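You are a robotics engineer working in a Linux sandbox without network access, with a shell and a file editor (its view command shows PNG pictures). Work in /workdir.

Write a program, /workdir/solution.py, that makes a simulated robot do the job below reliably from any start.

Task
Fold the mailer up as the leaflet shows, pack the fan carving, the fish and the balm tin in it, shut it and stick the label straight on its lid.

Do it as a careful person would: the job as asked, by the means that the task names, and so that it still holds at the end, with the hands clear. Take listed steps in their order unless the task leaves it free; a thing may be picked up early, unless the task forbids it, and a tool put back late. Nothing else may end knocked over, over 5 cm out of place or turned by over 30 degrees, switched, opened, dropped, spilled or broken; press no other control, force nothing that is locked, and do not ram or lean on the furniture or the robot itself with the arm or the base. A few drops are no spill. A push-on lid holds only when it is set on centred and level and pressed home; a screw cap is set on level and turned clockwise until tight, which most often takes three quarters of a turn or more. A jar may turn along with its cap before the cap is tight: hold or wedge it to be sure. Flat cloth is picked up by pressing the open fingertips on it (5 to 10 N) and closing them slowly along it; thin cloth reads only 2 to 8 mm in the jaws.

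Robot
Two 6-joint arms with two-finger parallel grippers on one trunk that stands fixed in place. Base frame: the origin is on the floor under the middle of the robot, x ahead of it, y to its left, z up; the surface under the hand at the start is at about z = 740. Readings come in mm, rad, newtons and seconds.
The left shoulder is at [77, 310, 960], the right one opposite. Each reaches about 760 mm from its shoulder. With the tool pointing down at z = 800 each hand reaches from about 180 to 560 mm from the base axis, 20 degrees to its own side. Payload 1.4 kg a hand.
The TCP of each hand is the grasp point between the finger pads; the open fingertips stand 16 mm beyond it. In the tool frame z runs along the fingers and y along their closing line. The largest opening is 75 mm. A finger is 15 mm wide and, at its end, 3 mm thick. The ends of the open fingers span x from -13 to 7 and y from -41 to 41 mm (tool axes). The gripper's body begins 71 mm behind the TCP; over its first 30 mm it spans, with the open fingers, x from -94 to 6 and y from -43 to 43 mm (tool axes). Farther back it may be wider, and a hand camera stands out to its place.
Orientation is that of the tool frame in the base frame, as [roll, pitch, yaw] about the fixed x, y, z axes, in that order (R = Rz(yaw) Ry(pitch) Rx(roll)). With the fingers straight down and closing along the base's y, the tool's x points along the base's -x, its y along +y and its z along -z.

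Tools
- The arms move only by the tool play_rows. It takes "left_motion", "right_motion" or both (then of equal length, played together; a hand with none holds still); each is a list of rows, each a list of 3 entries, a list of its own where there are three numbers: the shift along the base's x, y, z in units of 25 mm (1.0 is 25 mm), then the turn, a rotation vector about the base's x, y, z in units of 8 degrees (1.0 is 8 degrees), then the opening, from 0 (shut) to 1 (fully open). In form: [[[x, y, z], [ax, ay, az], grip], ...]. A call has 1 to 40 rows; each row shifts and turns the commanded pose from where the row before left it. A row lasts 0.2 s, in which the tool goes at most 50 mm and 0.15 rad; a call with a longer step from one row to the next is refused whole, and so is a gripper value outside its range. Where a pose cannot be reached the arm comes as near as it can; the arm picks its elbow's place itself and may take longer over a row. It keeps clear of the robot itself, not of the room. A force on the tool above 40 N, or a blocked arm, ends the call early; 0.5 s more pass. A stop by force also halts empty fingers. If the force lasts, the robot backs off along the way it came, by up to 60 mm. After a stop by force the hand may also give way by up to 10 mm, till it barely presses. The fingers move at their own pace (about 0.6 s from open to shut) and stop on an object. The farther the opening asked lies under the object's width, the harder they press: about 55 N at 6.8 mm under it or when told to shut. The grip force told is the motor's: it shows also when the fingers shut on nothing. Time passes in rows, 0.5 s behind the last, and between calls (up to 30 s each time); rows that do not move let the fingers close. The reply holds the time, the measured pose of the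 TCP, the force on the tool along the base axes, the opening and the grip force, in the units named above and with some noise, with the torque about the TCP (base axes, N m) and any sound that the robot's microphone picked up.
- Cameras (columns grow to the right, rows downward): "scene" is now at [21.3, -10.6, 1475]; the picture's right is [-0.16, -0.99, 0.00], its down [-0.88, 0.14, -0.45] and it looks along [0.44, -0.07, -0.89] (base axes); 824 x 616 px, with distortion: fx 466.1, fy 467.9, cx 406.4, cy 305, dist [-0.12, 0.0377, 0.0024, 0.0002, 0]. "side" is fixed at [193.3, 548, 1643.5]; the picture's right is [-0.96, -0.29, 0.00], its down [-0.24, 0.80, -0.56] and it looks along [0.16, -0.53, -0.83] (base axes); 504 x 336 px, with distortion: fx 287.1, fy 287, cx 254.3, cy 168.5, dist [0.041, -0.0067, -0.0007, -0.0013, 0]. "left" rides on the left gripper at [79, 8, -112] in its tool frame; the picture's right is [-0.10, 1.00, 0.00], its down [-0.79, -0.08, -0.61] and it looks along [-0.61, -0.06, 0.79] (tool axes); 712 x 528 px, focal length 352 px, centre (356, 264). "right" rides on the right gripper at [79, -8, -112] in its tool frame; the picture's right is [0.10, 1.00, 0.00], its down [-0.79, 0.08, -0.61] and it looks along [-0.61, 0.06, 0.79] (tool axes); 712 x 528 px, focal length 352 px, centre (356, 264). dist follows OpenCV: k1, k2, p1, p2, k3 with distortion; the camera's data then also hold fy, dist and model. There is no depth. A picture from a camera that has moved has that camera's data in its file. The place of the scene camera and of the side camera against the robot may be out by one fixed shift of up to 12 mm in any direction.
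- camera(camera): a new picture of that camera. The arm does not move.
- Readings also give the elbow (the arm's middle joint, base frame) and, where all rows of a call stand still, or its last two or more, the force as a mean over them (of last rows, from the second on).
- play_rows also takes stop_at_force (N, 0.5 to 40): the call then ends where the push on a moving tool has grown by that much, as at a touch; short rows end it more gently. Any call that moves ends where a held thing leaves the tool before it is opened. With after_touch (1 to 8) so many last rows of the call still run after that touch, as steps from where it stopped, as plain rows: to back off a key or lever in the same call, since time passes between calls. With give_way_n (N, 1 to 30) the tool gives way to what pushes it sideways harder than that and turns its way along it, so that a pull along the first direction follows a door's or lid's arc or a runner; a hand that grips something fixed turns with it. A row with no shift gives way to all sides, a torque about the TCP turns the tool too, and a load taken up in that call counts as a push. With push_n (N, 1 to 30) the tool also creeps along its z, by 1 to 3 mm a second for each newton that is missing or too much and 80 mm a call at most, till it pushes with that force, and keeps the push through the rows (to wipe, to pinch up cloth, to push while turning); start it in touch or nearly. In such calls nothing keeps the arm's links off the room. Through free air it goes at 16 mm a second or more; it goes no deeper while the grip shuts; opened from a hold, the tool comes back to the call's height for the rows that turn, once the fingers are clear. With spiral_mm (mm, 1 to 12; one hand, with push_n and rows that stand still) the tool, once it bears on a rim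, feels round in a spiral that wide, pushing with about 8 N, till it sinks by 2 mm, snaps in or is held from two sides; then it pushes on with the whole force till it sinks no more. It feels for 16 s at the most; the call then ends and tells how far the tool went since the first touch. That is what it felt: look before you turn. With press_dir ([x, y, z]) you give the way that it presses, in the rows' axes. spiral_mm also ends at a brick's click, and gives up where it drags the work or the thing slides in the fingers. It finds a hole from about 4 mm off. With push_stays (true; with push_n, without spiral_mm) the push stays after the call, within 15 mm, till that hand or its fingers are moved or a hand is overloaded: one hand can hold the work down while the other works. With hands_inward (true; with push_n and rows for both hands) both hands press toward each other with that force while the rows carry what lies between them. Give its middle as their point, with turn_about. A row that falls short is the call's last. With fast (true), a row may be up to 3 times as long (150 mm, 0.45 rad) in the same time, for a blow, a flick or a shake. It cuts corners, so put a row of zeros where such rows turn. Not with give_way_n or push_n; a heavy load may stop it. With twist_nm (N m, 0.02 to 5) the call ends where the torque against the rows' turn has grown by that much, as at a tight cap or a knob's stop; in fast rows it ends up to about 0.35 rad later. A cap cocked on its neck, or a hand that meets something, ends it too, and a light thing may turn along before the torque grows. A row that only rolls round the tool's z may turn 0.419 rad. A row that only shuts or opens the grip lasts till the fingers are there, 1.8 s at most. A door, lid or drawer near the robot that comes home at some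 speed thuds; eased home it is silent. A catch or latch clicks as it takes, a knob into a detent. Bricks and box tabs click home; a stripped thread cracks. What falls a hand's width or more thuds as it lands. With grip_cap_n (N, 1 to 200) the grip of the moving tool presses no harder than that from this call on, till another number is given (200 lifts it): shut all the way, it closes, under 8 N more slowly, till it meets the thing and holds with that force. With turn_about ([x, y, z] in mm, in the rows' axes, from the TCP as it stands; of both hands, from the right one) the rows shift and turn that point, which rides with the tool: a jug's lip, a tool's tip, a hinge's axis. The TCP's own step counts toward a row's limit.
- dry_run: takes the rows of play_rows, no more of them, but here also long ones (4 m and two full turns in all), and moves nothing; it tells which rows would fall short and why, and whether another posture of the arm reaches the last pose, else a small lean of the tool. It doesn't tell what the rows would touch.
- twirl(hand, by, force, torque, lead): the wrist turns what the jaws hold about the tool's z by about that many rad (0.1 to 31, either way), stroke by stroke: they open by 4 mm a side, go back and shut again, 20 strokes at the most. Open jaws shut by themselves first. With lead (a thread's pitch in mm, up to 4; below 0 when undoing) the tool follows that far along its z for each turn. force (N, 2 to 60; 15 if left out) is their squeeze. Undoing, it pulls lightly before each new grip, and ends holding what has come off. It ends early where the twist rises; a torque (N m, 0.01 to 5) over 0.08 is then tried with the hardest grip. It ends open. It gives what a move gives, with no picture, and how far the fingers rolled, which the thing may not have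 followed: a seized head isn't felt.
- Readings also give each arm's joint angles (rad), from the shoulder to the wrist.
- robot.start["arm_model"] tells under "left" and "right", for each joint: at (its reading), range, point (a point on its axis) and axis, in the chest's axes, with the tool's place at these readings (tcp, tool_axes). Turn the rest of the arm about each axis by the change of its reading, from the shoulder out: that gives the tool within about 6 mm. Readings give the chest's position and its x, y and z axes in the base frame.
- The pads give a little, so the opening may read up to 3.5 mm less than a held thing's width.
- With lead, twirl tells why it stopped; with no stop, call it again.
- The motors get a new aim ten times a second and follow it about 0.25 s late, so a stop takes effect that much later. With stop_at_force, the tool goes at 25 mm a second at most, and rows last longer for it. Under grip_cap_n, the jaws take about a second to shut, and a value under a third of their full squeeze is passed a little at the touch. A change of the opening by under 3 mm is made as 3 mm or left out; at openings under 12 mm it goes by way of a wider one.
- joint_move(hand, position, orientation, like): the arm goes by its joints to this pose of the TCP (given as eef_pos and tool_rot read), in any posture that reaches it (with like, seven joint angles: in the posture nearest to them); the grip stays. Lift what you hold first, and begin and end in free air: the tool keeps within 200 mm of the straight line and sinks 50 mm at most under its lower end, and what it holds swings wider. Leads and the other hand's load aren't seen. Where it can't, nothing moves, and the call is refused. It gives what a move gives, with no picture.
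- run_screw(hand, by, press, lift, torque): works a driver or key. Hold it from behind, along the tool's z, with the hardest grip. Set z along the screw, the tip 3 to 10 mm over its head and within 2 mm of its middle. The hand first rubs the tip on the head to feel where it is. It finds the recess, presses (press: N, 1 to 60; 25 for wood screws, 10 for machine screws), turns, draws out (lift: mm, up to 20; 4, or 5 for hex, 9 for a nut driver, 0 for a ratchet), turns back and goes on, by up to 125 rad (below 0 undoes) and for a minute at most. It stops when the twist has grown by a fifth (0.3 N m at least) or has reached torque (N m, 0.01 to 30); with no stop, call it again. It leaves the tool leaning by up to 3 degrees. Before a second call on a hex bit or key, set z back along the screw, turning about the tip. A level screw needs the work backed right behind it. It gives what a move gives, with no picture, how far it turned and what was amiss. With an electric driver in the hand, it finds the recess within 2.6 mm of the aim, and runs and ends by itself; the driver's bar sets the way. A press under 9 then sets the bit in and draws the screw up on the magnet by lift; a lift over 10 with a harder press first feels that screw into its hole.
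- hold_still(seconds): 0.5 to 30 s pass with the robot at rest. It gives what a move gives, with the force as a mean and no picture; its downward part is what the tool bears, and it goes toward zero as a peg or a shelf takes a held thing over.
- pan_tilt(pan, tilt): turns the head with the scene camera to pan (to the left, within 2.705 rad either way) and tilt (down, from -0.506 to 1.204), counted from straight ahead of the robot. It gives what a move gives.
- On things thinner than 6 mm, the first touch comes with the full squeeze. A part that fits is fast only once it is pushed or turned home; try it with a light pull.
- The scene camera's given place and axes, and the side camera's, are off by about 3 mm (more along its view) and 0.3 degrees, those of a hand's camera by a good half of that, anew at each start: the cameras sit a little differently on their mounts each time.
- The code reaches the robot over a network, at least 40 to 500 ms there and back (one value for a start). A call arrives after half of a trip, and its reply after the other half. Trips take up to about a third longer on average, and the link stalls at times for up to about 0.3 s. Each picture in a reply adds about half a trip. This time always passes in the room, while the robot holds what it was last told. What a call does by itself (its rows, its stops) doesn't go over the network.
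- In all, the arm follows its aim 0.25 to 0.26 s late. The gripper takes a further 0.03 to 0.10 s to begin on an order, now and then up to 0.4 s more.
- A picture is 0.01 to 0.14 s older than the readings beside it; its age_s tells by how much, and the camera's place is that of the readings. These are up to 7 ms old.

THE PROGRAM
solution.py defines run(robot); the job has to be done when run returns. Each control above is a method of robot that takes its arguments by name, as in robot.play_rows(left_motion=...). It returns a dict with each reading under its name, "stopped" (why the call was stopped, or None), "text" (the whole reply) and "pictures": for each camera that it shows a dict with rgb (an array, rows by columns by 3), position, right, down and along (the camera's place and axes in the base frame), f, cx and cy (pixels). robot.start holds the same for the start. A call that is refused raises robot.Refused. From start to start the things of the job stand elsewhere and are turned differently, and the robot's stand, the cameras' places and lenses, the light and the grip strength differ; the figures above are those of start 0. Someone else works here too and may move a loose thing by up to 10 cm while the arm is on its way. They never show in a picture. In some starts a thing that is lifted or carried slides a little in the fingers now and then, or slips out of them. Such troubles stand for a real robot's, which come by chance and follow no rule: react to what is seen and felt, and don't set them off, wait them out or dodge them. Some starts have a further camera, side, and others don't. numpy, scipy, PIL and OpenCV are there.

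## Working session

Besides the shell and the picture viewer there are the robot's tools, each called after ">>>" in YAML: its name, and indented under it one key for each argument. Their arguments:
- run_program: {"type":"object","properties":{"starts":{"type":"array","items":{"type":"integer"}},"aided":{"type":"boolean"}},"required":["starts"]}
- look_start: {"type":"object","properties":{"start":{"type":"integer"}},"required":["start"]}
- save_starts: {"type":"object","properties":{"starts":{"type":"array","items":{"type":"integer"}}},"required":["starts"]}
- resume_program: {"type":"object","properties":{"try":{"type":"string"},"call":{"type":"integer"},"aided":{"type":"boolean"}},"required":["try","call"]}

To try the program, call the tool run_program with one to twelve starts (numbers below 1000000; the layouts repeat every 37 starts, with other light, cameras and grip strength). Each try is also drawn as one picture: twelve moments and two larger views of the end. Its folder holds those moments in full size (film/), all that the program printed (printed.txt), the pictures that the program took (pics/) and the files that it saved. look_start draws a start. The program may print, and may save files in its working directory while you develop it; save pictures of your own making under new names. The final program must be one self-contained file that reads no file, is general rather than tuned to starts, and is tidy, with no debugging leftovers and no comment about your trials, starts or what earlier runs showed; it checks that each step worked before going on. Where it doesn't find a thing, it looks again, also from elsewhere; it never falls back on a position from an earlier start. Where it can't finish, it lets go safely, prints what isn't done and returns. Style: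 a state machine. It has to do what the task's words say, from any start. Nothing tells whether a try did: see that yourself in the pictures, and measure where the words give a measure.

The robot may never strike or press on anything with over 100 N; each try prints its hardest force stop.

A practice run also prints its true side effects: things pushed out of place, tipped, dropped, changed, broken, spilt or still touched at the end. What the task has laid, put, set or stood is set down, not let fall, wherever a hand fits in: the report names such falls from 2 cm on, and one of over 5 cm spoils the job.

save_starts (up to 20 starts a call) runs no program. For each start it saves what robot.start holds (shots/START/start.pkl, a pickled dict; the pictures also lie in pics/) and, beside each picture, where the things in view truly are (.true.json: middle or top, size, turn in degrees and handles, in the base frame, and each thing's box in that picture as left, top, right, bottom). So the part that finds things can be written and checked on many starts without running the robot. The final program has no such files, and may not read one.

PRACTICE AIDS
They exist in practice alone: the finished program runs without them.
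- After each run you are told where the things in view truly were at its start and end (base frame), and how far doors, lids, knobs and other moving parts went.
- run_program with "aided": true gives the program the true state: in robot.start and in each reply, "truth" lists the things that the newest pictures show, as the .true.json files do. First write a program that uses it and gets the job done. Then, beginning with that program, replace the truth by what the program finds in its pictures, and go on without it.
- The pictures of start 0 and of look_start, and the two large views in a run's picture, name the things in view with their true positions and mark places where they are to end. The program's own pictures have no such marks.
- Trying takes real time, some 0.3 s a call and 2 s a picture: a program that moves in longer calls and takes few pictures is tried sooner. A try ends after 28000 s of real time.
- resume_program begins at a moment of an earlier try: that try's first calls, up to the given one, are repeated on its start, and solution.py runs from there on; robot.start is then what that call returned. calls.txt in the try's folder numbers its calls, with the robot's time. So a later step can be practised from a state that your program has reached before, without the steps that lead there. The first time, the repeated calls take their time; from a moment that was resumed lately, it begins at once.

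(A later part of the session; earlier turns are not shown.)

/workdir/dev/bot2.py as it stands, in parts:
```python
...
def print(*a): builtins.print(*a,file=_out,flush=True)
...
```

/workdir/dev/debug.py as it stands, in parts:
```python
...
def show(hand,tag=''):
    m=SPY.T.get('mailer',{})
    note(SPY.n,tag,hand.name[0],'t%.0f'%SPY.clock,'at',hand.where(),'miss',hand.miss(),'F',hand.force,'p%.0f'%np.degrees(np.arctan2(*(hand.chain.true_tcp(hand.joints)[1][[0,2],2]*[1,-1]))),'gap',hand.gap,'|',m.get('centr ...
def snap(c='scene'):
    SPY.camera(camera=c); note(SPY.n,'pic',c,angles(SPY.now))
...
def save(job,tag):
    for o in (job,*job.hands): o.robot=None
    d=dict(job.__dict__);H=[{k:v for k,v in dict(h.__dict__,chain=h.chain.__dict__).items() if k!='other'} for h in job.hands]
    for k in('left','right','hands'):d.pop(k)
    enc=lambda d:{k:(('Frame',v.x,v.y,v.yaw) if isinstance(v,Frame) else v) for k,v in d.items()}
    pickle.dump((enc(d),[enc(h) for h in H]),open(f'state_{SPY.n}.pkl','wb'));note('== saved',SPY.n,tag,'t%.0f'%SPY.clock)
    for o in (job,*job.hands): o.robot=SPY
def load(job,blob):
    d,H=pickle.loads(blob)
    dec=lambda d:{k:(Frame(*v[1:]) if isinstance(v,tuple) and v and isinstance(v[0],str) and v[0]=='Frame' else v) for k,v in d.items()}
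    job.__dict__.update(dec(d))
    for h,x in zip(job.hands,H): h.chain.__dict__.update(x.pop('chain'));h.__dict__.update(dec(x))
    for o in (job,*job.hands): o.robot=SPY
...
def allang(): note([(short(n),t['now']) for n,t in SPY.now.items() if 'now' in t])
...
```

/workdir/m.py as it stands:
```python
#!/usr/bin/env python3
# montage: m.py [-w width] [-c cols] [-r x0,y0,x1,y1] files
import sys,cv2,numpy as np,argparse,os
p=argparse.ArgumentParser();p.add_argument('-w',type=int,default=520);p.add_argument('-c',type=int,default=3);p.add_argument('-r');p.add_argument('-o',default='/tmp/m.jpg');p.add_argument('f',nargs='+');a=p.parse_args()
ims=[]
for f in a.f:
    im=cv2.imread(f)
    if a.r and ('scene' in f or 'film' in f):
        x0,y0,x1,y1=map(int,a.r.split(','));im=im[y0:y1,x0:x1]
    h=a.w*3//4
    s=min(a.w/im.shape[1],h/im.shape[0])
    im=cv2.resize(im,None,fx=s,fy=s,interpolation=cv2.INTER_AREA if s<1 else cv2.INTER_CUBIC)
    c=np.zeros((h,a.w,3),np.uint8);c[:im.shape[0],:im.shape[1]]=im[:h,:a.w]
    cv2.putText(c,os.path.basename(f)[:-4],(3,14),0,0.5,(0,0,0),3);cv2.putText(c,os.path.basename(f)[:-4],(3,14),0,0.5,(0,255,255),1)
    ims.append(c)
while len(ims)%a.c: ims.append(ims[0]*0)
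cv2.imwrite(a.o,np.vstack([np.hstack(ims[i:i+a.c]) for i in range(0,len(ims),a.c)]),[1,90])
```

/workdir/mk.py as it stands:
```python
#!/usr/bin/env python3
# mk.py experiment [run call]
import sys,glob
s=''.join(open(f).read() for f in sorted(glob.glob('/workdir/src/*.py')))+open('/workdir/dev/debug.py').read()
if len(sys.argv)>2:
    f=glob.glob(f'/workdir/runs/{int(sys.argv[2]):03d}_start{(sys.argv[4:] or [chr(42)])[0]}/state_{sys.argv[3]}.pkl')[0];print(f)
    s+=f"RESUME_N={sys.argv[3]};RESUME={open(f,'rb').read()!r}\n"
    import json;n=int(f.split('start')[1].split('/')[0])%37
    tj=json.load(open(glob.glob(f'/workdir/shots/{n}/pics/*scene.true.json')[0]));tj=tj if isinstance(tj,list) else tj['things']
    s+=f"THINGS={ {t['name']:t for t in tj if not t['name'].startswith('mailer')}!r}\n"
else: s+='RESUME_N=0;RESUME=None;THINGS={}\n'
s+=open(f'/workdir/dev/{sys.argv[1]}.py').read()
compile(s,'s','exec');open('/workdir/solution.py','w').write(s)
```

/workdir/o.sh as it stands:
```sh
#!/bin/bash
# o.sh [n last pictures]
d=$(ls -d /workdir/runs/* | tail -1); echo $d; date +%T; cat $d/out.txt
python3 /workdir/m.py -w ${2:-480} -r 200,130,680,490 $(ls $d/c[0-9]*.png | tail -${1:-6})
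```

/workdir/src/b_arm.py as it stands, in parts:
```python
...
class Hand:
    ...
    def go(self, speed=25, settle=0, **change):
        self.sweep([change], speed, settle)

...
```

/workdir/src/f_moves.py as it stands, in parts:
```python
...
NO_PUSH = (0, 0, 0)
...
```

```bash
cd /workdir && python3 - <<'E'
import pickle
L=pickle.load(open('/workdir/runs/053_start28/log.pkl','rb'))
for n,k,r in L[-5:]:
    print(n,[l for l in r['text'].split('\n') if not l.startswith(('left_','right_','chest','head','clock','left j','right j'))],set(r)-set(L[0][2]))
E
cat > dev/x7.py <<'E'
def experiment(job):
    L,R=job.hands
    L.go(gap=50);show(L);allang()
    L.go(z=100);show(L);allang();snap('left')
    L.go(z=24);L.go(gap=0);show(L);allang()
    L.go(gap=50);show(L);allang()
    L.go(z=18,push=(0,0,-18));show(L);allang()
    L.go(z=60,push=NO_PUSH);show(L);allang();save(job,'x')
E
./mk.py x7 53 302
```

```text
294 [] {"right joints allow a turn about the tool's z of"}
296 [] set()
298 [] set()
300 [] {'left_mean force', 'right_mean force'}
302 [] {'left_mean force', 'right_mean force'}
/workdir/runs/053_start28/state_302.pkl
```

>>> resume_program:
  try: "053_start28"
  call: 302
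  aided: true

```text
start 28: the program ran to its end; ended at 346 s after 15 calls; force stops 0; side effects: parcel right back ear is still touched; parcel left inner is still touched; parcel right front ear is still touched; picture: runs/054_start28/film.png
truly, at the start (base frame, mm): mailer middle [341.0, -122.0, 741.0], turned -86.0 degrees; fan carving middle [563.0, 209.0, 757.0], turned -92.0 degrees; mailer inside top [345.0, -122.0, 743.0], turned -86.0 degrees; fish middle [483.0, 213.0, 757.0], turned -92.0 degrees; balm tin middle [403.0, 215.0, 757.0], turned -92.0 degrees; label middle [462.0, -435.0, 815.0], turned -90.0 degrees; mailer front wall middle [243.0, -130.0, 741.0], turned to 0.0 degrees (shut 90.0, open 0.0); mailer back wall middle [439.0, -115.0, 741.0], turned to -0.0 degrees (shut 90.0, open 0.0); mailer right outer wall middle [351.0, -257.0, 741.0], turned to 0.0 degrees (shut 90.0, open 0.0); mailer left outer wall middle [331.0, 12.0, 741.0], turned to 0.0 degrees (shut 90.0, open 0.0); yellow duster middle [308.0, 366.0, 758.0], its own corners [[218.0, 404.0, 741.0], [199.0, 359.0, 741.0], [398.0, 365.0, 741.0], [348.0, 435.0, 743.0]], 31% lying open; mailer right front ear middle [253.0, -252.0, 741.0], turned to -0.0 degrees (shut 90.0, open 0.0); mailer left front ear middle [235.0, -7.0, 741.0], turned to -0.0 degrees (shut 90.0, open 0.0); mailer right back ear middle [446.0, -238.0, 741.0], turned to 0.0 degrees (shut 90.0, open 0.0); mailer left back ear middle [428.0, 7.0, 741.0], turned to 0.0 degrees (shut 90.0, open 0.0); mailer right wall top middle [354.0, -297.0, 741.0], turned to 0.0 degrees (shut 90.0, open 0.0)
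truly, at the end (base frame, mm): mailer middle [355.0, -103.0, 742.0], turned -88.0 degrees; fan carving middle [563.0, 209.0, 757.0], turned -92.0 degrees; mailer inside top [359.0, -103.0, 743.0], turned -88.0 degrees; fish middle [483.0, 213.0, 757.0], turned -92.0 degrees; balm tin middle [403.0, 215.0, 757.0], turned -92.0 degrees; label middle [462.0, -435.0, 815.0], turned -90.0 degrees; mailer left wall top middle [353.0, -2.0, 816.0], turned to 59.8 degrees (shut 90.0, open 0.0); mailer right back ear middle [393.0, -196.0, 778.0], turned to 91.7 degrees (shut 90.0, open 0.0); mailer left inner wall middle [353.0, -35.0, 798.0], turned to 68.7 degrees (shut 90.0, open 0.0); mailer left outer wall middle [353.0, -2.0, 778.0], turned to 85.7 degrees (shut 90.0, open 0.0); mailer left front ear middle [314.0, -9.0, 780.0], turned to 88.8 degrees (shut 90.0, open 0.0); mailer left back ear middle [388.0, -7.0, 778.0], turned to 89.1 degrees (shut 90.0, open 0.0); mailer right front ear middle [320.0, -200.0, 780.0], turned to 87.4 degrees (shut 90.0, open 0.0); mailer right outer wall middle [359.0, -238.0, 742.0], turned to 0.3 degrees (shut 90.0, open 0.0); mailer right wall top middle [360.0, -278.0, 742.0], turned to 0.9 degrees (shut 90.0, open 0.0); mailer right lid wing middle [427.0, -216.0, 874.0], turned to 0.1 degrees (shut 90.0, open 0.0)
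truly, parts that move: mailer front wall turns from 90 (shut) to 0 (open) degrees: 0 at the start, 0 to 89.3 on the way, 89.3 at the end; mailer back wall turns from 90 (shut) to 0 (open) degrees: -0 at the start, -0 to 88.1 on the way, 88.1 at the end; mailer right outer wall turns from 90 (shut) to 0 (open) degrees: 0 at the start, 0 to 0.8 on the way, 0.3 at the end; mailer left outer wall turns from 90 (shut) to 0 (open) degrees: 0 at the start, 0 to 90.3 on the way, 85.7 at the end; mailer right front ear turns from 90 (shut) to 0 (open) degrees: -0 at the start, -0 to 89 on the way, 87.4 at the end; mailer left front ear turns from 90 (shut) to 0 (open) degrees: -0 at the start, -0 to 90.4 on the way, 88.8 at the end; mailer right back ear turns from 90 (shut) to 0 (open) degrees: 0 at the start, 0 to 92.1 on the way, 91.7 at the end; mailer left back ear turns from 90 (shut) to 0 (open) degrees: 0 at the start, 0 to 90 on the way, 89.1 at the end
```

```bash
cd /workdir && ./o.sh 4 2>/dev/null
```

```text
/workdir/runs/054_start28
12:45:22
304  l t338 at [ 6.1 91.6 28.5] miss [ 1.1 -3.4  2.5] F [-0.3 -0.1  1.8] p42 gap 50.3 | [354.0, -104.0, 742.0] -88.0 0 Li=106 Lo=90 Rbe=92 Lfe=90 Lt=70 Lbe=90 Rfe=88 Rt=1
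[('Li', 106.5), ('Lo', 89.7), ('Rbe', 91.9), ('Lfe', 89.8), ('Lt', 69.8), ('Lbe', 89.5), ('Rfe', 88.0), ('Ro', 0.4), ('Rt', 0.9), ('Rw', 0.1)]
306  l t340 at [ 6.1 92.2 99.8] miss [ 1.1 -2.8 -0.2] F [ 0.5  0.7 -1.8] p42 gap 50.3 | [355.0, -104.0, 741.0] -88.0 0 Rbe=92 Lt=70 Rfe=88 Li=106 Lo=90 Lfe=90 Lbe=90 Rt=1
[('Rbe', 92.0), ('Lt', 69.8), ('Rfe', 88.0), ('Ro', 0.4), ('Li', 106.5), ('Lo', 89.7), ('Lfe', 89.8), ('Lw', 0.0), ('Lbe', 89.5), ('Rt', 0.9)]
307 pic left Rbe=92 Lt=70 Rfe=88 Li=106 Lo=90 Lfe=90 Lbe=90 Rt=1
311  l t343 at [ 4.2 94.3 23.1] miss [-0.8 -0.7 -0.9] F [-0.4  0.3  2.3] p42 gap 8.5 | [355.0, -103.0, 741.0] -88.0 0 Lo=90 Li=111 Rbe=92 Lfe=90 Lt=69 Lbe=90 Rfe=88 Rt=1
[('Lo', 90.0), ('Li', 110.8), ('Rbe', 91.8), ('Lfe', 89.6), ('Lt', 69.2), ('Lbe', 89.6), ('Rfe', 87.5), ('Ro', 0.3), ('Rt', 0.9), ('Rw', 0.1)]
313  l t344 at [ 4.6 93.6 23.3] miss [-0.4 -1.4 -0.7] F [0.3 0.7 1. ] p42 gap 49.6 | [355.0, -103.0, 741.0] -88.0 0 Lo=90 Rbe=92 Li=92 Lfe=90 Lt=68 Lbe=90 Rfe=88 Rt=1
[('Lo', 89.9), ('Rbe', 91.8), ('Li', 91.6), ('Lfe', 89.6), ('Lt', 67.5), ('Lbe', 89.6), ('Rfe', 87.5), ('Ro', 0.3), ('Rt', 0.9), ('Rw', 0.1)]
315  l t345 at [ 1.8 94.6 15.9] miss [-3.2 -0.4 -2.1] F [-3.5  4.  26.9] p41 gap 50.0 | [355.0, -103.0, 741.0] -88.0 0 Lo=90 Rbe=92 Li=88 Lfe=90 Lt=72 Lbe=90 Rfe=88 Rt=1
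[('Lo', 90.3), ('Rbe', 91.9), ('Li', 87.6), ('Lfe', 90.4), ('Lt', 72.4), ('Lbe', 89.9), ('Rfe', 87.6), ('Ro', 0.3), ('Rt', 0.9), ('Rw', 0.1)]
317  l t346 at [ 5.5 90.  59.6] miss [ 0.5 -5.  -0.4] F [-0.9 -0.7 -1.7] p41 gap 49.6 | [355.0, -103.0, 742.0] -88.0 0 Lt=60 Rbe=92 Li=69 Lo=86 Lfe=89 Lbe=89 Rfe=87 Rt=1
[('Lt', 59.8), ('Rbe', 91.8), ('Li', 68.6), ('Lo', 85.7), ('Lfe', 88.8), ('Lbe', 89.1), ('Rfe', 87.4), ('Ro', 0.3), ('Rt', 0.9), ('Rw', 0.1)]
== saved 317 x t346
```

```bash
cd /workdir; ls; ls src dev; wc -l src/* dev/*; cat mk.py o.sh
```

```text
dev
m.py
mk.py
o.sh
old
pics
runs
shots
solution.py
src
start0
tool_sheet.py
dev:
bot1.py
bot2.py
cam.py
debug.py
e1.py
e2.py
e3.py
flat.py
kin.py
lib0.py
p1.py
reach.py
replay.py
tipforce.py
x1.py
x2.py
x3.py
x4.py
x5.py
x6.py
x7.py
x8.py

src:
a_geom.py
b_arm.py
c_flat.py
d_box.py
f_moves.py
h_job.py
  101 src/a_geom.py
  235 src/b_arm.py
  139 src/c_flat.py
   38 src/d_box.py
  150 src/f_moves.py
   70 src/h_job.py
   54 dev/bot1.py
  105 dev/bot2.py
   20 dev/cam.py
  131 dev/debug.py
   26 dev/e1.py
   22 dev/e2.py
   28 dev/e3.py
   59 dev/flat.py
   40 dev/kin.py
   39 dev/lib0.py
   48 dev/p1.py
   15 dev/reach.py
   14 dev/replay.py
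   17 dev/tipforce.py
   25 dev/x1.py
   30 dev/x2.py
   22 dev/x3.py
   24 dev/x4.py
   25 dev/x5.py
   28 dev/x6.py
    8 dev/x7.py
   21 dev/x8.py
 1534 total
#!/usr/bin/env python3
# mk.py experiment [run call]
import sys,glob
s=''.join(open(f).read() for f in sorted(glob.glob('/workdir/src/*.py')))+open('/workdir/dev/debug.py').read()
if len(sys.argv)>2:
    f=glob.glob(f'/workdir/runs/{int(sys.argv[2]):03d}_start{(sys.argv[4:] or [chr(42)])[0]}/state_{sys.argv[3]}.pkl')[0];print(f)
    s+=f"RESUME_N={sys.argv[3]};RESUME={open(f,'rb').read()!r}\n"
    import json;n=int(f.split('start')[1].split('/')[0])%37
    tj=json.load(open(glob.glob(f'/workdir/shots/{n}/pics/*scene.true.json')[0]));tj=tj if isinstance(tj,list) else tj['things']
    s+=f"THINGS={ {t['name']:t for t in tj if not t['name'].startswith('mailer')}!r}\n"
else: s+='RESUME_N=0;RESUME=None;THINGS={}\n'
s+=open(f'/workdir/dev/{sys.argv[1]}.py').read()
compile(s,'s','exec');open('/workdir/solution.py','w').write(s)
#!/bin/bash
# o.sh [n last pictures]
d=$(ls -d /workdir/runs/* | tail -1); echo $d; date +%T; cat $d/out.txt
python3 /workdir/m.py -w ${2:-480} -r 200,130,680,490 $(ls $d/c[0-9]*.png | tail -${1:-6})
```

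```bash
cd /workdir; cat src/a_geom.py src/b_arm.py src/d_box.py
```

```text
"""Fold a roll-end mailer, pack three goods in it, shut it and label it.

Lengths are in mm, angles in degrees, forces in newtons. Heights count from the table top.
The mailer's frame has its origin in the middle of its floor, u toward the lid, v to the left.
"""
import re

import cv2
import numpy as np
from scipy.optimize import least_squares
from scipy.spatial.transform import Rotation
from scipy.special import erf

TABLE = 740.0
CARD = 2.8


class Failed(Exception):
    """A step did not have its effect."""


# ---------------------------------------------------------------- geometry

def turn(vector):
    """Rotation matrix of a rotation vector in degrees."""
    return cv2.Rodrigues(np.radians(np.asarray(vector, float)))[0]


def turn_of(matrix):
    """Rotation vector in degrees of a rotation matrix."""
    return np.degrees(Rotation.from_matrix(matrix).as_rotvec())


def sin(angle):
    return np.sin(np.radians(angle))


def cos(angle):
    return np.cos(np.radians(angle))


def unit(vectors):
    return vectors / (np.linalg.norm(vectors, axis=-1, keepdims=True) + 1e-12)


class Frame:
    """A place and a turn on the table."""

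    def __init__(self, x=0.0, y=0.0, yaw=0.0):
        self.x, self.y, self.yaw = x, y, yaw
        self.origin = np.array([x, y, TABLE])
        self.axes = turn([0, 0, yaw])

    def world(self, points):
        return np.asarray(points, float) @ self.axes.T + self.origin

    def local(self, points):
        return (np.asarray(points, float) - self.origin) @ self.axes

    def moved(self, du, dv, dyaw):
        return Frame(*self.world([du, dv, 0])[:2], self.yaw + dyaw)


class View:
    """A picture with its camera."""

    def __init__(self, picture):
        self.rgb = picture['rgb']
        self.place = np.array(picture['position'], float)
        left, _, right = np.linalg.svd(np.c_[picture['right'], picture['down'], picture['along']])
        self.axes = left @ right
        self.lens = np.array([[picture['f'], 0, picture['cx']],
                              [0, picture.get('fy', picture['f']), picture['cy']], [0, 0, 1.0]])
        self.dist = np.array(picture.get('dist', np.zeros(5)), float)
        self.shade = np.log(self.rgb[..., :2].astype(np.float32).mean(2) + 8)

    def project(self, points):
        seen = (np.asarray(points, float) - self.place) @ self.axes
        depth = np.maximum(seen[..., 2], 1e-3)
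        x, y = seen[..., 0] / depth, seen[..., 1] / depth
        k1, k2, p1, p2, k3 = self.dist
        r = np.minimum(x * x + y * y, 4)
        radial = 1 + r * (k1 + r * (k2 + r * k3))
        bent = np.stack([x * radial + 2 * p1 * x * y + p2 * (r + 2 * x * x),
                         y * radial + p1 * (r + 2 * y * y) + 2 * p2 * x * y], -1)
        return bent * self.lens[[0, 1], [0, 1]] + self.lens[:2, 2]

    def read(self, image, points):
        """Values of a float image at points in space; NaN outside the picture."""
        pixels = np.clip(self.project(points), -1e4, 1e4).astype(np.float32)
        flat = pixels.reshape(len(pixels), -1, 2)
        values = cv2.remap(image, flat[..., 0], flat[..., 1], cv2.INTER_LINEAR,
                           borderValue=(np.nan,) * 4)
        return values.reshape(pixels.shape[:-1] + image.shape[2:])

    def plan(self, image, frame, half, cell, height):
        """The image laid on a level square round a frame: rows run along u, columns along v."""
        steps = np.arange(-half, half + cell / 2, cell)
        grid = np.stack(np.meshgrid(steps, steps, [height], indexing='ij'), -1)[:, :, 0]
        return self.read(image, frame.world(grid))


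# ---------------------------------------------------------------- arms

DOWN = np.diag([-1.0, 1, -1])
FLANGE = np.array([[0, 0, 1.0], [0, 1, 0], [-1, 0, 0]])
WRIST_TO_TCP = np.array([166.3, 0, -44])
FINGERTIP = np.array([-2, 0, 16.0])
FINGERTIP_HALF_WIDTH = 7.5
LOWEST = np.array([-147, -88, -88, -88, -88, -118.0])
HIGHEST = np.array([147, 118, 85, 88, 88, 118.0])
STRETCHED = -55
FRICTION_LAG = np.array([0.06, 0.2, 0.18, 0.55, 0.52, 0.55])
ROWS_LATE = np.array([0, 0, 0, 0.45, 0.45, 0.45])
STIFFNESS = np.radians([350, 350, 400, 30, 22, 20]) * 1000
WIDEST = 75.0
INNER, MIDDLE, OUTER = 1, 0, -1


class Chain:
    """Kinematics of one arm, with the joint offsets and the base shift that its readings lack."""

    def __init__(self, side):
        self.base = np.array([60, 300.0 * side, 960])
        self.offsets, self.shift, self.tip = np.zeros(6), np.zeros(3), FINGERTIP.copy()

    def links(self, joints):
        """Joint places, joint axes, TCP and tool axes as the robot reckons them."""
        place, axes, places, spins = self.base, np.eye(3), [], []
        reaches = (0, 0, 0), (20, 0, 0), (0, 0, 264), (245, 0, 60), (74, 0, 0), (0, 0, 0)
        for reach, axis, angle in zip(reaches, (2, 1, 1, 1, 2, 0), joints):
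            place = place + axes @ reach
            places.append(place)
            spins.append(axes[:, axis])
            axes = axes @ turn(np.eye(3)[axis] * angle)
        return np.array(places), np.array(spins), place + axes @ WRIST_TO_TCP, axes @ FLANGE

    def solve(self, tcp, axes):
        """Joint angles for a TCP pose as the robot reckons it."""
        last = axes @ FLANGE.T
        wrist = tcp - last @ WRIST_TO_TCP - self.base
        swing = np.arctan2(wrist[1], wrist[0])
        m = turn([0, 0, -np.degrees(swing)]) @ last
        dip = (np.arctan2(-m[2, 0], m[0, 0]) + 2) % (2 * np.pi) - 2
        out, up = np.hypot(*wrist[:2]) - 20 - 74 * np.cos(dip), wrist[2] + 74 * np.sin(dip)
        upper, fore = 264, np.hypot(245, 60)
        bend = np.arccos(np.clip((out**2 + up**2 - upper**2 - fore**2) / (2 * upper * fore), -1, 1))
        shoulder = np.arctan2(out, up) - np.arctan2(fore * np.sin(bend), upper + fore * np.cos(bend))
        elbow = bend - np.arctan2(245, 60)
        return np.degrees([swing, shoulder, elbow, dip - shoulder - elbow,
                           np.arcsin(np.clip(m[1, 0], -1, 1)), np.arctan2(-m[1, 2], m[1, 1])])

    def true_tcp(self, joints):
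        tcp, axes = self.links(joints + self.offsets)[2:]
        return tcp + self.shift, axes

    def joints_for(self, tip, axes):
        return self.solve(tip - axes @ self.tip - self.shift, axes) - self.offsets

    def give(self, joints, force):
        """How far the soft joints yield when the fingertips push with a force."""
        places, spins, tcp, axes = self.links(joints)
        return np.cross(spins, tcp + axes @ self.tip - places) @ force / STIFFNESS


def room(joints):
    """Degrees left to the nearest joint limit or to the stretched elbow."""
    return min((joints - LOWEST).min(), (HIGHEST - joints).min(), joints[2] + 70)


class Hand:
    """One arm, moved by stances. A stance is given in a frame, alike for both hands:

    u, w, z  the working point; w counts toward the hand's own side
    finger   which point that is: the INNER or OUTER finger's tip, or the MIDDLE between them
    heading  turn from +u toward the other hand's side
    roll     lean of the fingers toward the inner finger
    pitch    lean of the fingers toward the heading
    gap      opening
    push     force (u, w, z) that the working point is to exert
    """

    KEYS = 'u', 'w', 'z', 'finger', 'heading', 'roll', 'pitch', 'gap', 'push'
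    PLAIN = dict(finger=MIDDLE, heading=0, roll=0, pitch=0, gap=0, push=np.zeros(3))

    def __init__(self, robot, name, reply):
        self.robot, self.name = robot, name
        self.side = 1 if name == 'left' else -1
        self.mirror = np.array([1, self.side, 1])
        self.chain = Chain(self.side)
        self.frame, self.stance, self.parked, self.other = Frame(), None, False, None
        self.take(reply)
        self.rest_here()
        self.asked_gap, self.asked_force = min(self.gap, WIDEST), np.zeros(3)

    def take(self, reply):
        """Note the readings of a reply."""
        self.reply = reply
        self.tcp = np.array(reply[self.name + '_eef_pos'], float)
        self.axes = Rotation.from_euler('xyz', reply[self.name + '_tool_rot']).as_matrix()
        self.joints = self.chain.solve(self.tcp, self.axes)
        self.gap = reply[self.name + '_finger_gap']
        self.force = np.array(reply[self.name + '_wrist_force'], float)

    def rest_here(self):
        self.command, self.wanted, self.lead = (self.tcp, self.axes), self.joints, np.zeros(6)

    def to_finger(self, axes, finger, gap):
        """From the middle of the fingertips to the working point, at the height of its lower corner."""
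        return axes[:, 1] * -self.side * finger * gap / 2 - [0, 0, FINGERTIP_HALF_WIDTH * abs(axes[2, 0])]

    def joints_at(self, frame, stance):
        """Joints for a stance; the tool leans away from it where a joint would meet its limit."""
        axes = (frame.axes @ turn([0, 0, -self.side * stance['heading']])
                @ turn([-self.side * stance['roll'], 0, 0]) @ turn([0, -stance['pitch'], 0]) @ DOWN)
        point = frame.world(self.mirror * [stance['u'], stance['w'], stance['z']])
        low, high = LOWEST + 3 - np.minimum(self.chain.offsets, 0), HIGHEST - 3 - np.maximum(self.chain.offsets, 0)
        for _ in range(80):
            joints = self.chain.joints_for(point - self.to_finger(axes, stance['finger'], stance['gap']), axes)
            excess = (joints - np.clip(joints, low, high))[3:]
            excess[0] += np.clip(0.2 * (STRETCHED - joints[2]), 0, 2)
            if np.abs(excess).max() < 0.05:
                break
            axes = turn(-0.7 * excess @ self.chain.links(joints)[1][3:]) @ axes
        return joints

    def step(self, frame, stance):
        return self.joints_at(frame, stance), stance['gap'], frame.axes @ (self.mirror * stance['push'])

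    def where(self):
        """Where the working point has got to, as (u, w, z)."""
        tcp, axes = self.chain.true_tcp(self.joints)
        point = tcp + axes @ self.chain.tip + self.to_finger(axes, self.stance['finger'], self.gap)
        return self.frame.local(point) * self.mirror

    def miss(self):
        return self.where() - [self.stance[key] for key in 'uwz']

    def rows(self, steps):
        """Rows for (joints, gap, force) steps, leading the joints by their friction, lateness and give."""
        for (joints, self.asked_gap, self.asked_force), (coming, _, _) in zip(steps, steps[1:] + steps[-1:]):
            self.lead = np.clip(self.lead + 8 * (joints - self.wanted), -FRICTION_LAG, FRICTION_LAG)
            self.wanted, self.parked = joints, False
            led = joints + self.lead + ROWS_LATE * (coming - joints) + self.chain.give(joints, self.asked_force)
            old, self.command = self.command, self.chain.links(np.clip(led, LOWEST + 0.5, HIGHEST - 0.5))[2:]
            shift, spin = self.command[0] - old[0], turn_of(self.command[1] @ old[1].T)
            parts = int(max(np.linalg.norm(shift) / 49, np.linalg.norm(spin) / 8.4)) + 1
            grip = float(np.clip(self.asked_gap / WIDEST, 0, 1))
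            yield from [[list(shift / parts / 25), list(spin / parts / 8), grip]] * parts

    def play(self, steps, other_steps=(), **options):
        """Run steps, with as many of the other hand if given."""
        hands = self, self.other
        while steps:
            before = [(hand.command, hand.wanted, hand.lead, hand.asked_gap, hand.asked_force) for hand in hands]
            motion = {hand.name + '_motion': list(hand.rows(own[:30]))
                      for hand, own in zip(hands, (steps, other_steps)) if own}
            trial = self.robot.dry_run(**motion)['text']
            if 'short by' in trial:
                for hand, state in zip(hands, before):
                    hand.command, hand.wanted, hand.lead, hand.asked_gap, hand.asked_force = state
                raise Failed('a move is out of reach: ' + trial)
            reply = self.robot.play_rows(**motion, **options)
            stop, standing = reply['stopped'], (self.other.wanted, self.other.asked_gap, self.other.asked_force)
            for hand in hands:
                hand.take(reply)
                if stop:
                    hand.rest_here()
            if not stop:
                steps, other_steps = steps[30:], other_steps[30:]
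            elif 'left the tool' in stop and not any(hand.laden and hand.name + ' hand' in stop for hand in hands):
                done = min(int(re.search(r'row (\d+)', stop)[1]), len(steps) - 1)
                steps, other_steps = steps[done:], (other_steps or [standing] * len(steps))[done:]
            else:
                raise Failed(stop)

    @property
    def laden(self):
        return self.asked_gap == 0

    def sweep(self, changes, speed=25, settle=0, **options):
        """Go straight from stance to stance, each given by what changes; speed in mm a row."""
        steps, old = [], self.stance
        for change in changes:
            new = {**old, **change}
            way = np.linalg.norm([new[key] - old[key] for key in 'uwz'])
            swing = np.linalg.norm([new[key] - old[key] for key in ('heading', 'roll', 'pitch')])
            jaws = abs(new['gap'] * new['finger'] - old['gap'] * old['finger'])
            count = int(np.ceil(max(max(way, 3 * swing) / change.get('speed', speed), swing / 7, jaws / 12, 1)))
            for share in np.arange(1, count + 1) / count:
                stance = {key: np.multiply(old[key], 1 - share) + np.multiply(new[key], share)
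                          for key in self.KEYS}
                steps.append(self.step(self.frame, stance))
            old = new
        self.play(steps + steps[-1:] * settle, **options)
        self.stance = {key: old[key] for key in self.KEYS}

    def go(self, speed=25, settle=0, **change):
        self.sweep([change], speed, settle)

    def fly(self, frame, **stance):
        """Go by the joints, through free air, to a stance in a frame."""
        stance = {**self.PLAIN, **stance}
        start, way = self.wanted, self.joints_at(frame, stance) - self.wanted
        count = int(np.abs(way * [1.6, 1.6, 1.6, 1, 1, 1]).max() / 7) + 1
        shares = np.r_[np.arange(1, count), count - 0.3, count] / count
        self.play([(start + way * share, stance['gap'], np.zeros(3)) for share in shares])
        self.frame, self.stance = frame, stance

    def carry(self, frame, both=False, speed=12):
        """Keep the stance, or those of both hands, while its frame moves to another place."""
        old, new = [np.array([each.x, each.y, each.yaw]) for each in (self.frame, frame)]
        count = int(np.linalg.norm((new - old) * [1, 1, 3]) / speed) + 1
        frames = [Frame(*(old + (new - old) * share)) for share in np.arange(1, count + 1) / count]
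        hands = (self, self.other)[:1 + both]
        self.play(*[[hand.step(each, hand.stance) for each in frames] for hand in hands])
        for hand in hands:
            hand.frame = frame

    def park(self):
        if not self.parked:
            self.fly(Frame(), u=300, w=450, z=180, heading=-20, gap=self.asked_gap)
            self.parked = True

    def look(self):
        """A picture of the hand's camera, placed where it truly is."""
        view = View(self.robot.camera(camera=self.name)['pictures'][self.name])
        view.mount = self.axes.T @ (view.place - self.tcp), self.axes.T @ view.axes
        view.joints = self.joints
        self.place_view(view)
        return view

    def place_view(self, view):
        tcp, axes = self.chain.true_tcp(view.joints)
        view.place, view.axes = tcp + axes @ view.mount[0], axes @ view.mount[1]



# ---------------------------------------------------------------- the mailer with its folds

def make_panels():
    """Each panel's parent, the way from its hinge to its free edge, the hinge's distance, its outline."""
    def both(half):
        return half + [(u, -v) for u, v in half[::-1]]

    panels = {
        'floor': (None, (1, 0), 0, both([(-61.5, 98.2), (61.5, 98.2)])),
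        'front': ('floor', (-1, 0), 61.5, both([(-61.5, 95), (-134.5, 95)])),
        'back': ('floor', (1, 0), 61.5, both([(61.5, 95), (134.6, 95)])),
        'lid': ('back', (1, 0), 134.6, both([(134.6, 87.3), (254.4, 87.3)])),
        'tuck': ('lid', (1, 0), 254.4, both([(254.4, 83), (302, 83), (316, 77), (322, 63)]))}
    ear = [(64.5, 95), (64.5, 152.5), (116, 152.5), (129.5, 129.5), (132, 95)]
    wing = [(137, 87.3), (140.3, 103), (149, 118), (165, 135), (187.5, 150.8), (225, 150.8), (247.3, 87.3)]
    for hand, side in ('left ', 1), ('right ', -1):
        for name, parent, outline in (
                ('front ear', 'front', [(-u, v) for u, v in ear]), ('back ear', 'back', ear), ('wing', 'lid', wing),
                ('outer', 'floor', [(-63, 98.2), (-63, 171.3), (63, 171.3), (63, 98.2)]),
                ('top', hand + 'outer', [(-59, 171.3), (-59, 178.2), (59, 178.2), (59, 171.3)]),
                ('inner', hand + 'top', [(-59, 178.2), (-56.5, 250), (56.5, 250), (59, 178.2)])):
            panels[hand + name] = parent, (0, side), outline[0][1], [(u, v * side) for u, v in outline]
    return panels


PANELS = make_panels()


def fold(frame, angles):
    """Each panel's axes and origin when the mailer lies at a frame, folded by these angles."""
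    poses = {None: (frame.axes, frame.origin + [0, 0, CARD / 2])}
    for name, (parent, (du, dv), distance, _) in PANELS.items():
        axes, origin = poses[parent]
        hinge, bent = np.array([du, dv, 0]) * distance, axes @ turn(np.array([dv, -du, 0]) * angles.get(name, 0))
        poses[name] = bent, origin + (axes - bent) @ hinge
    return poses
```

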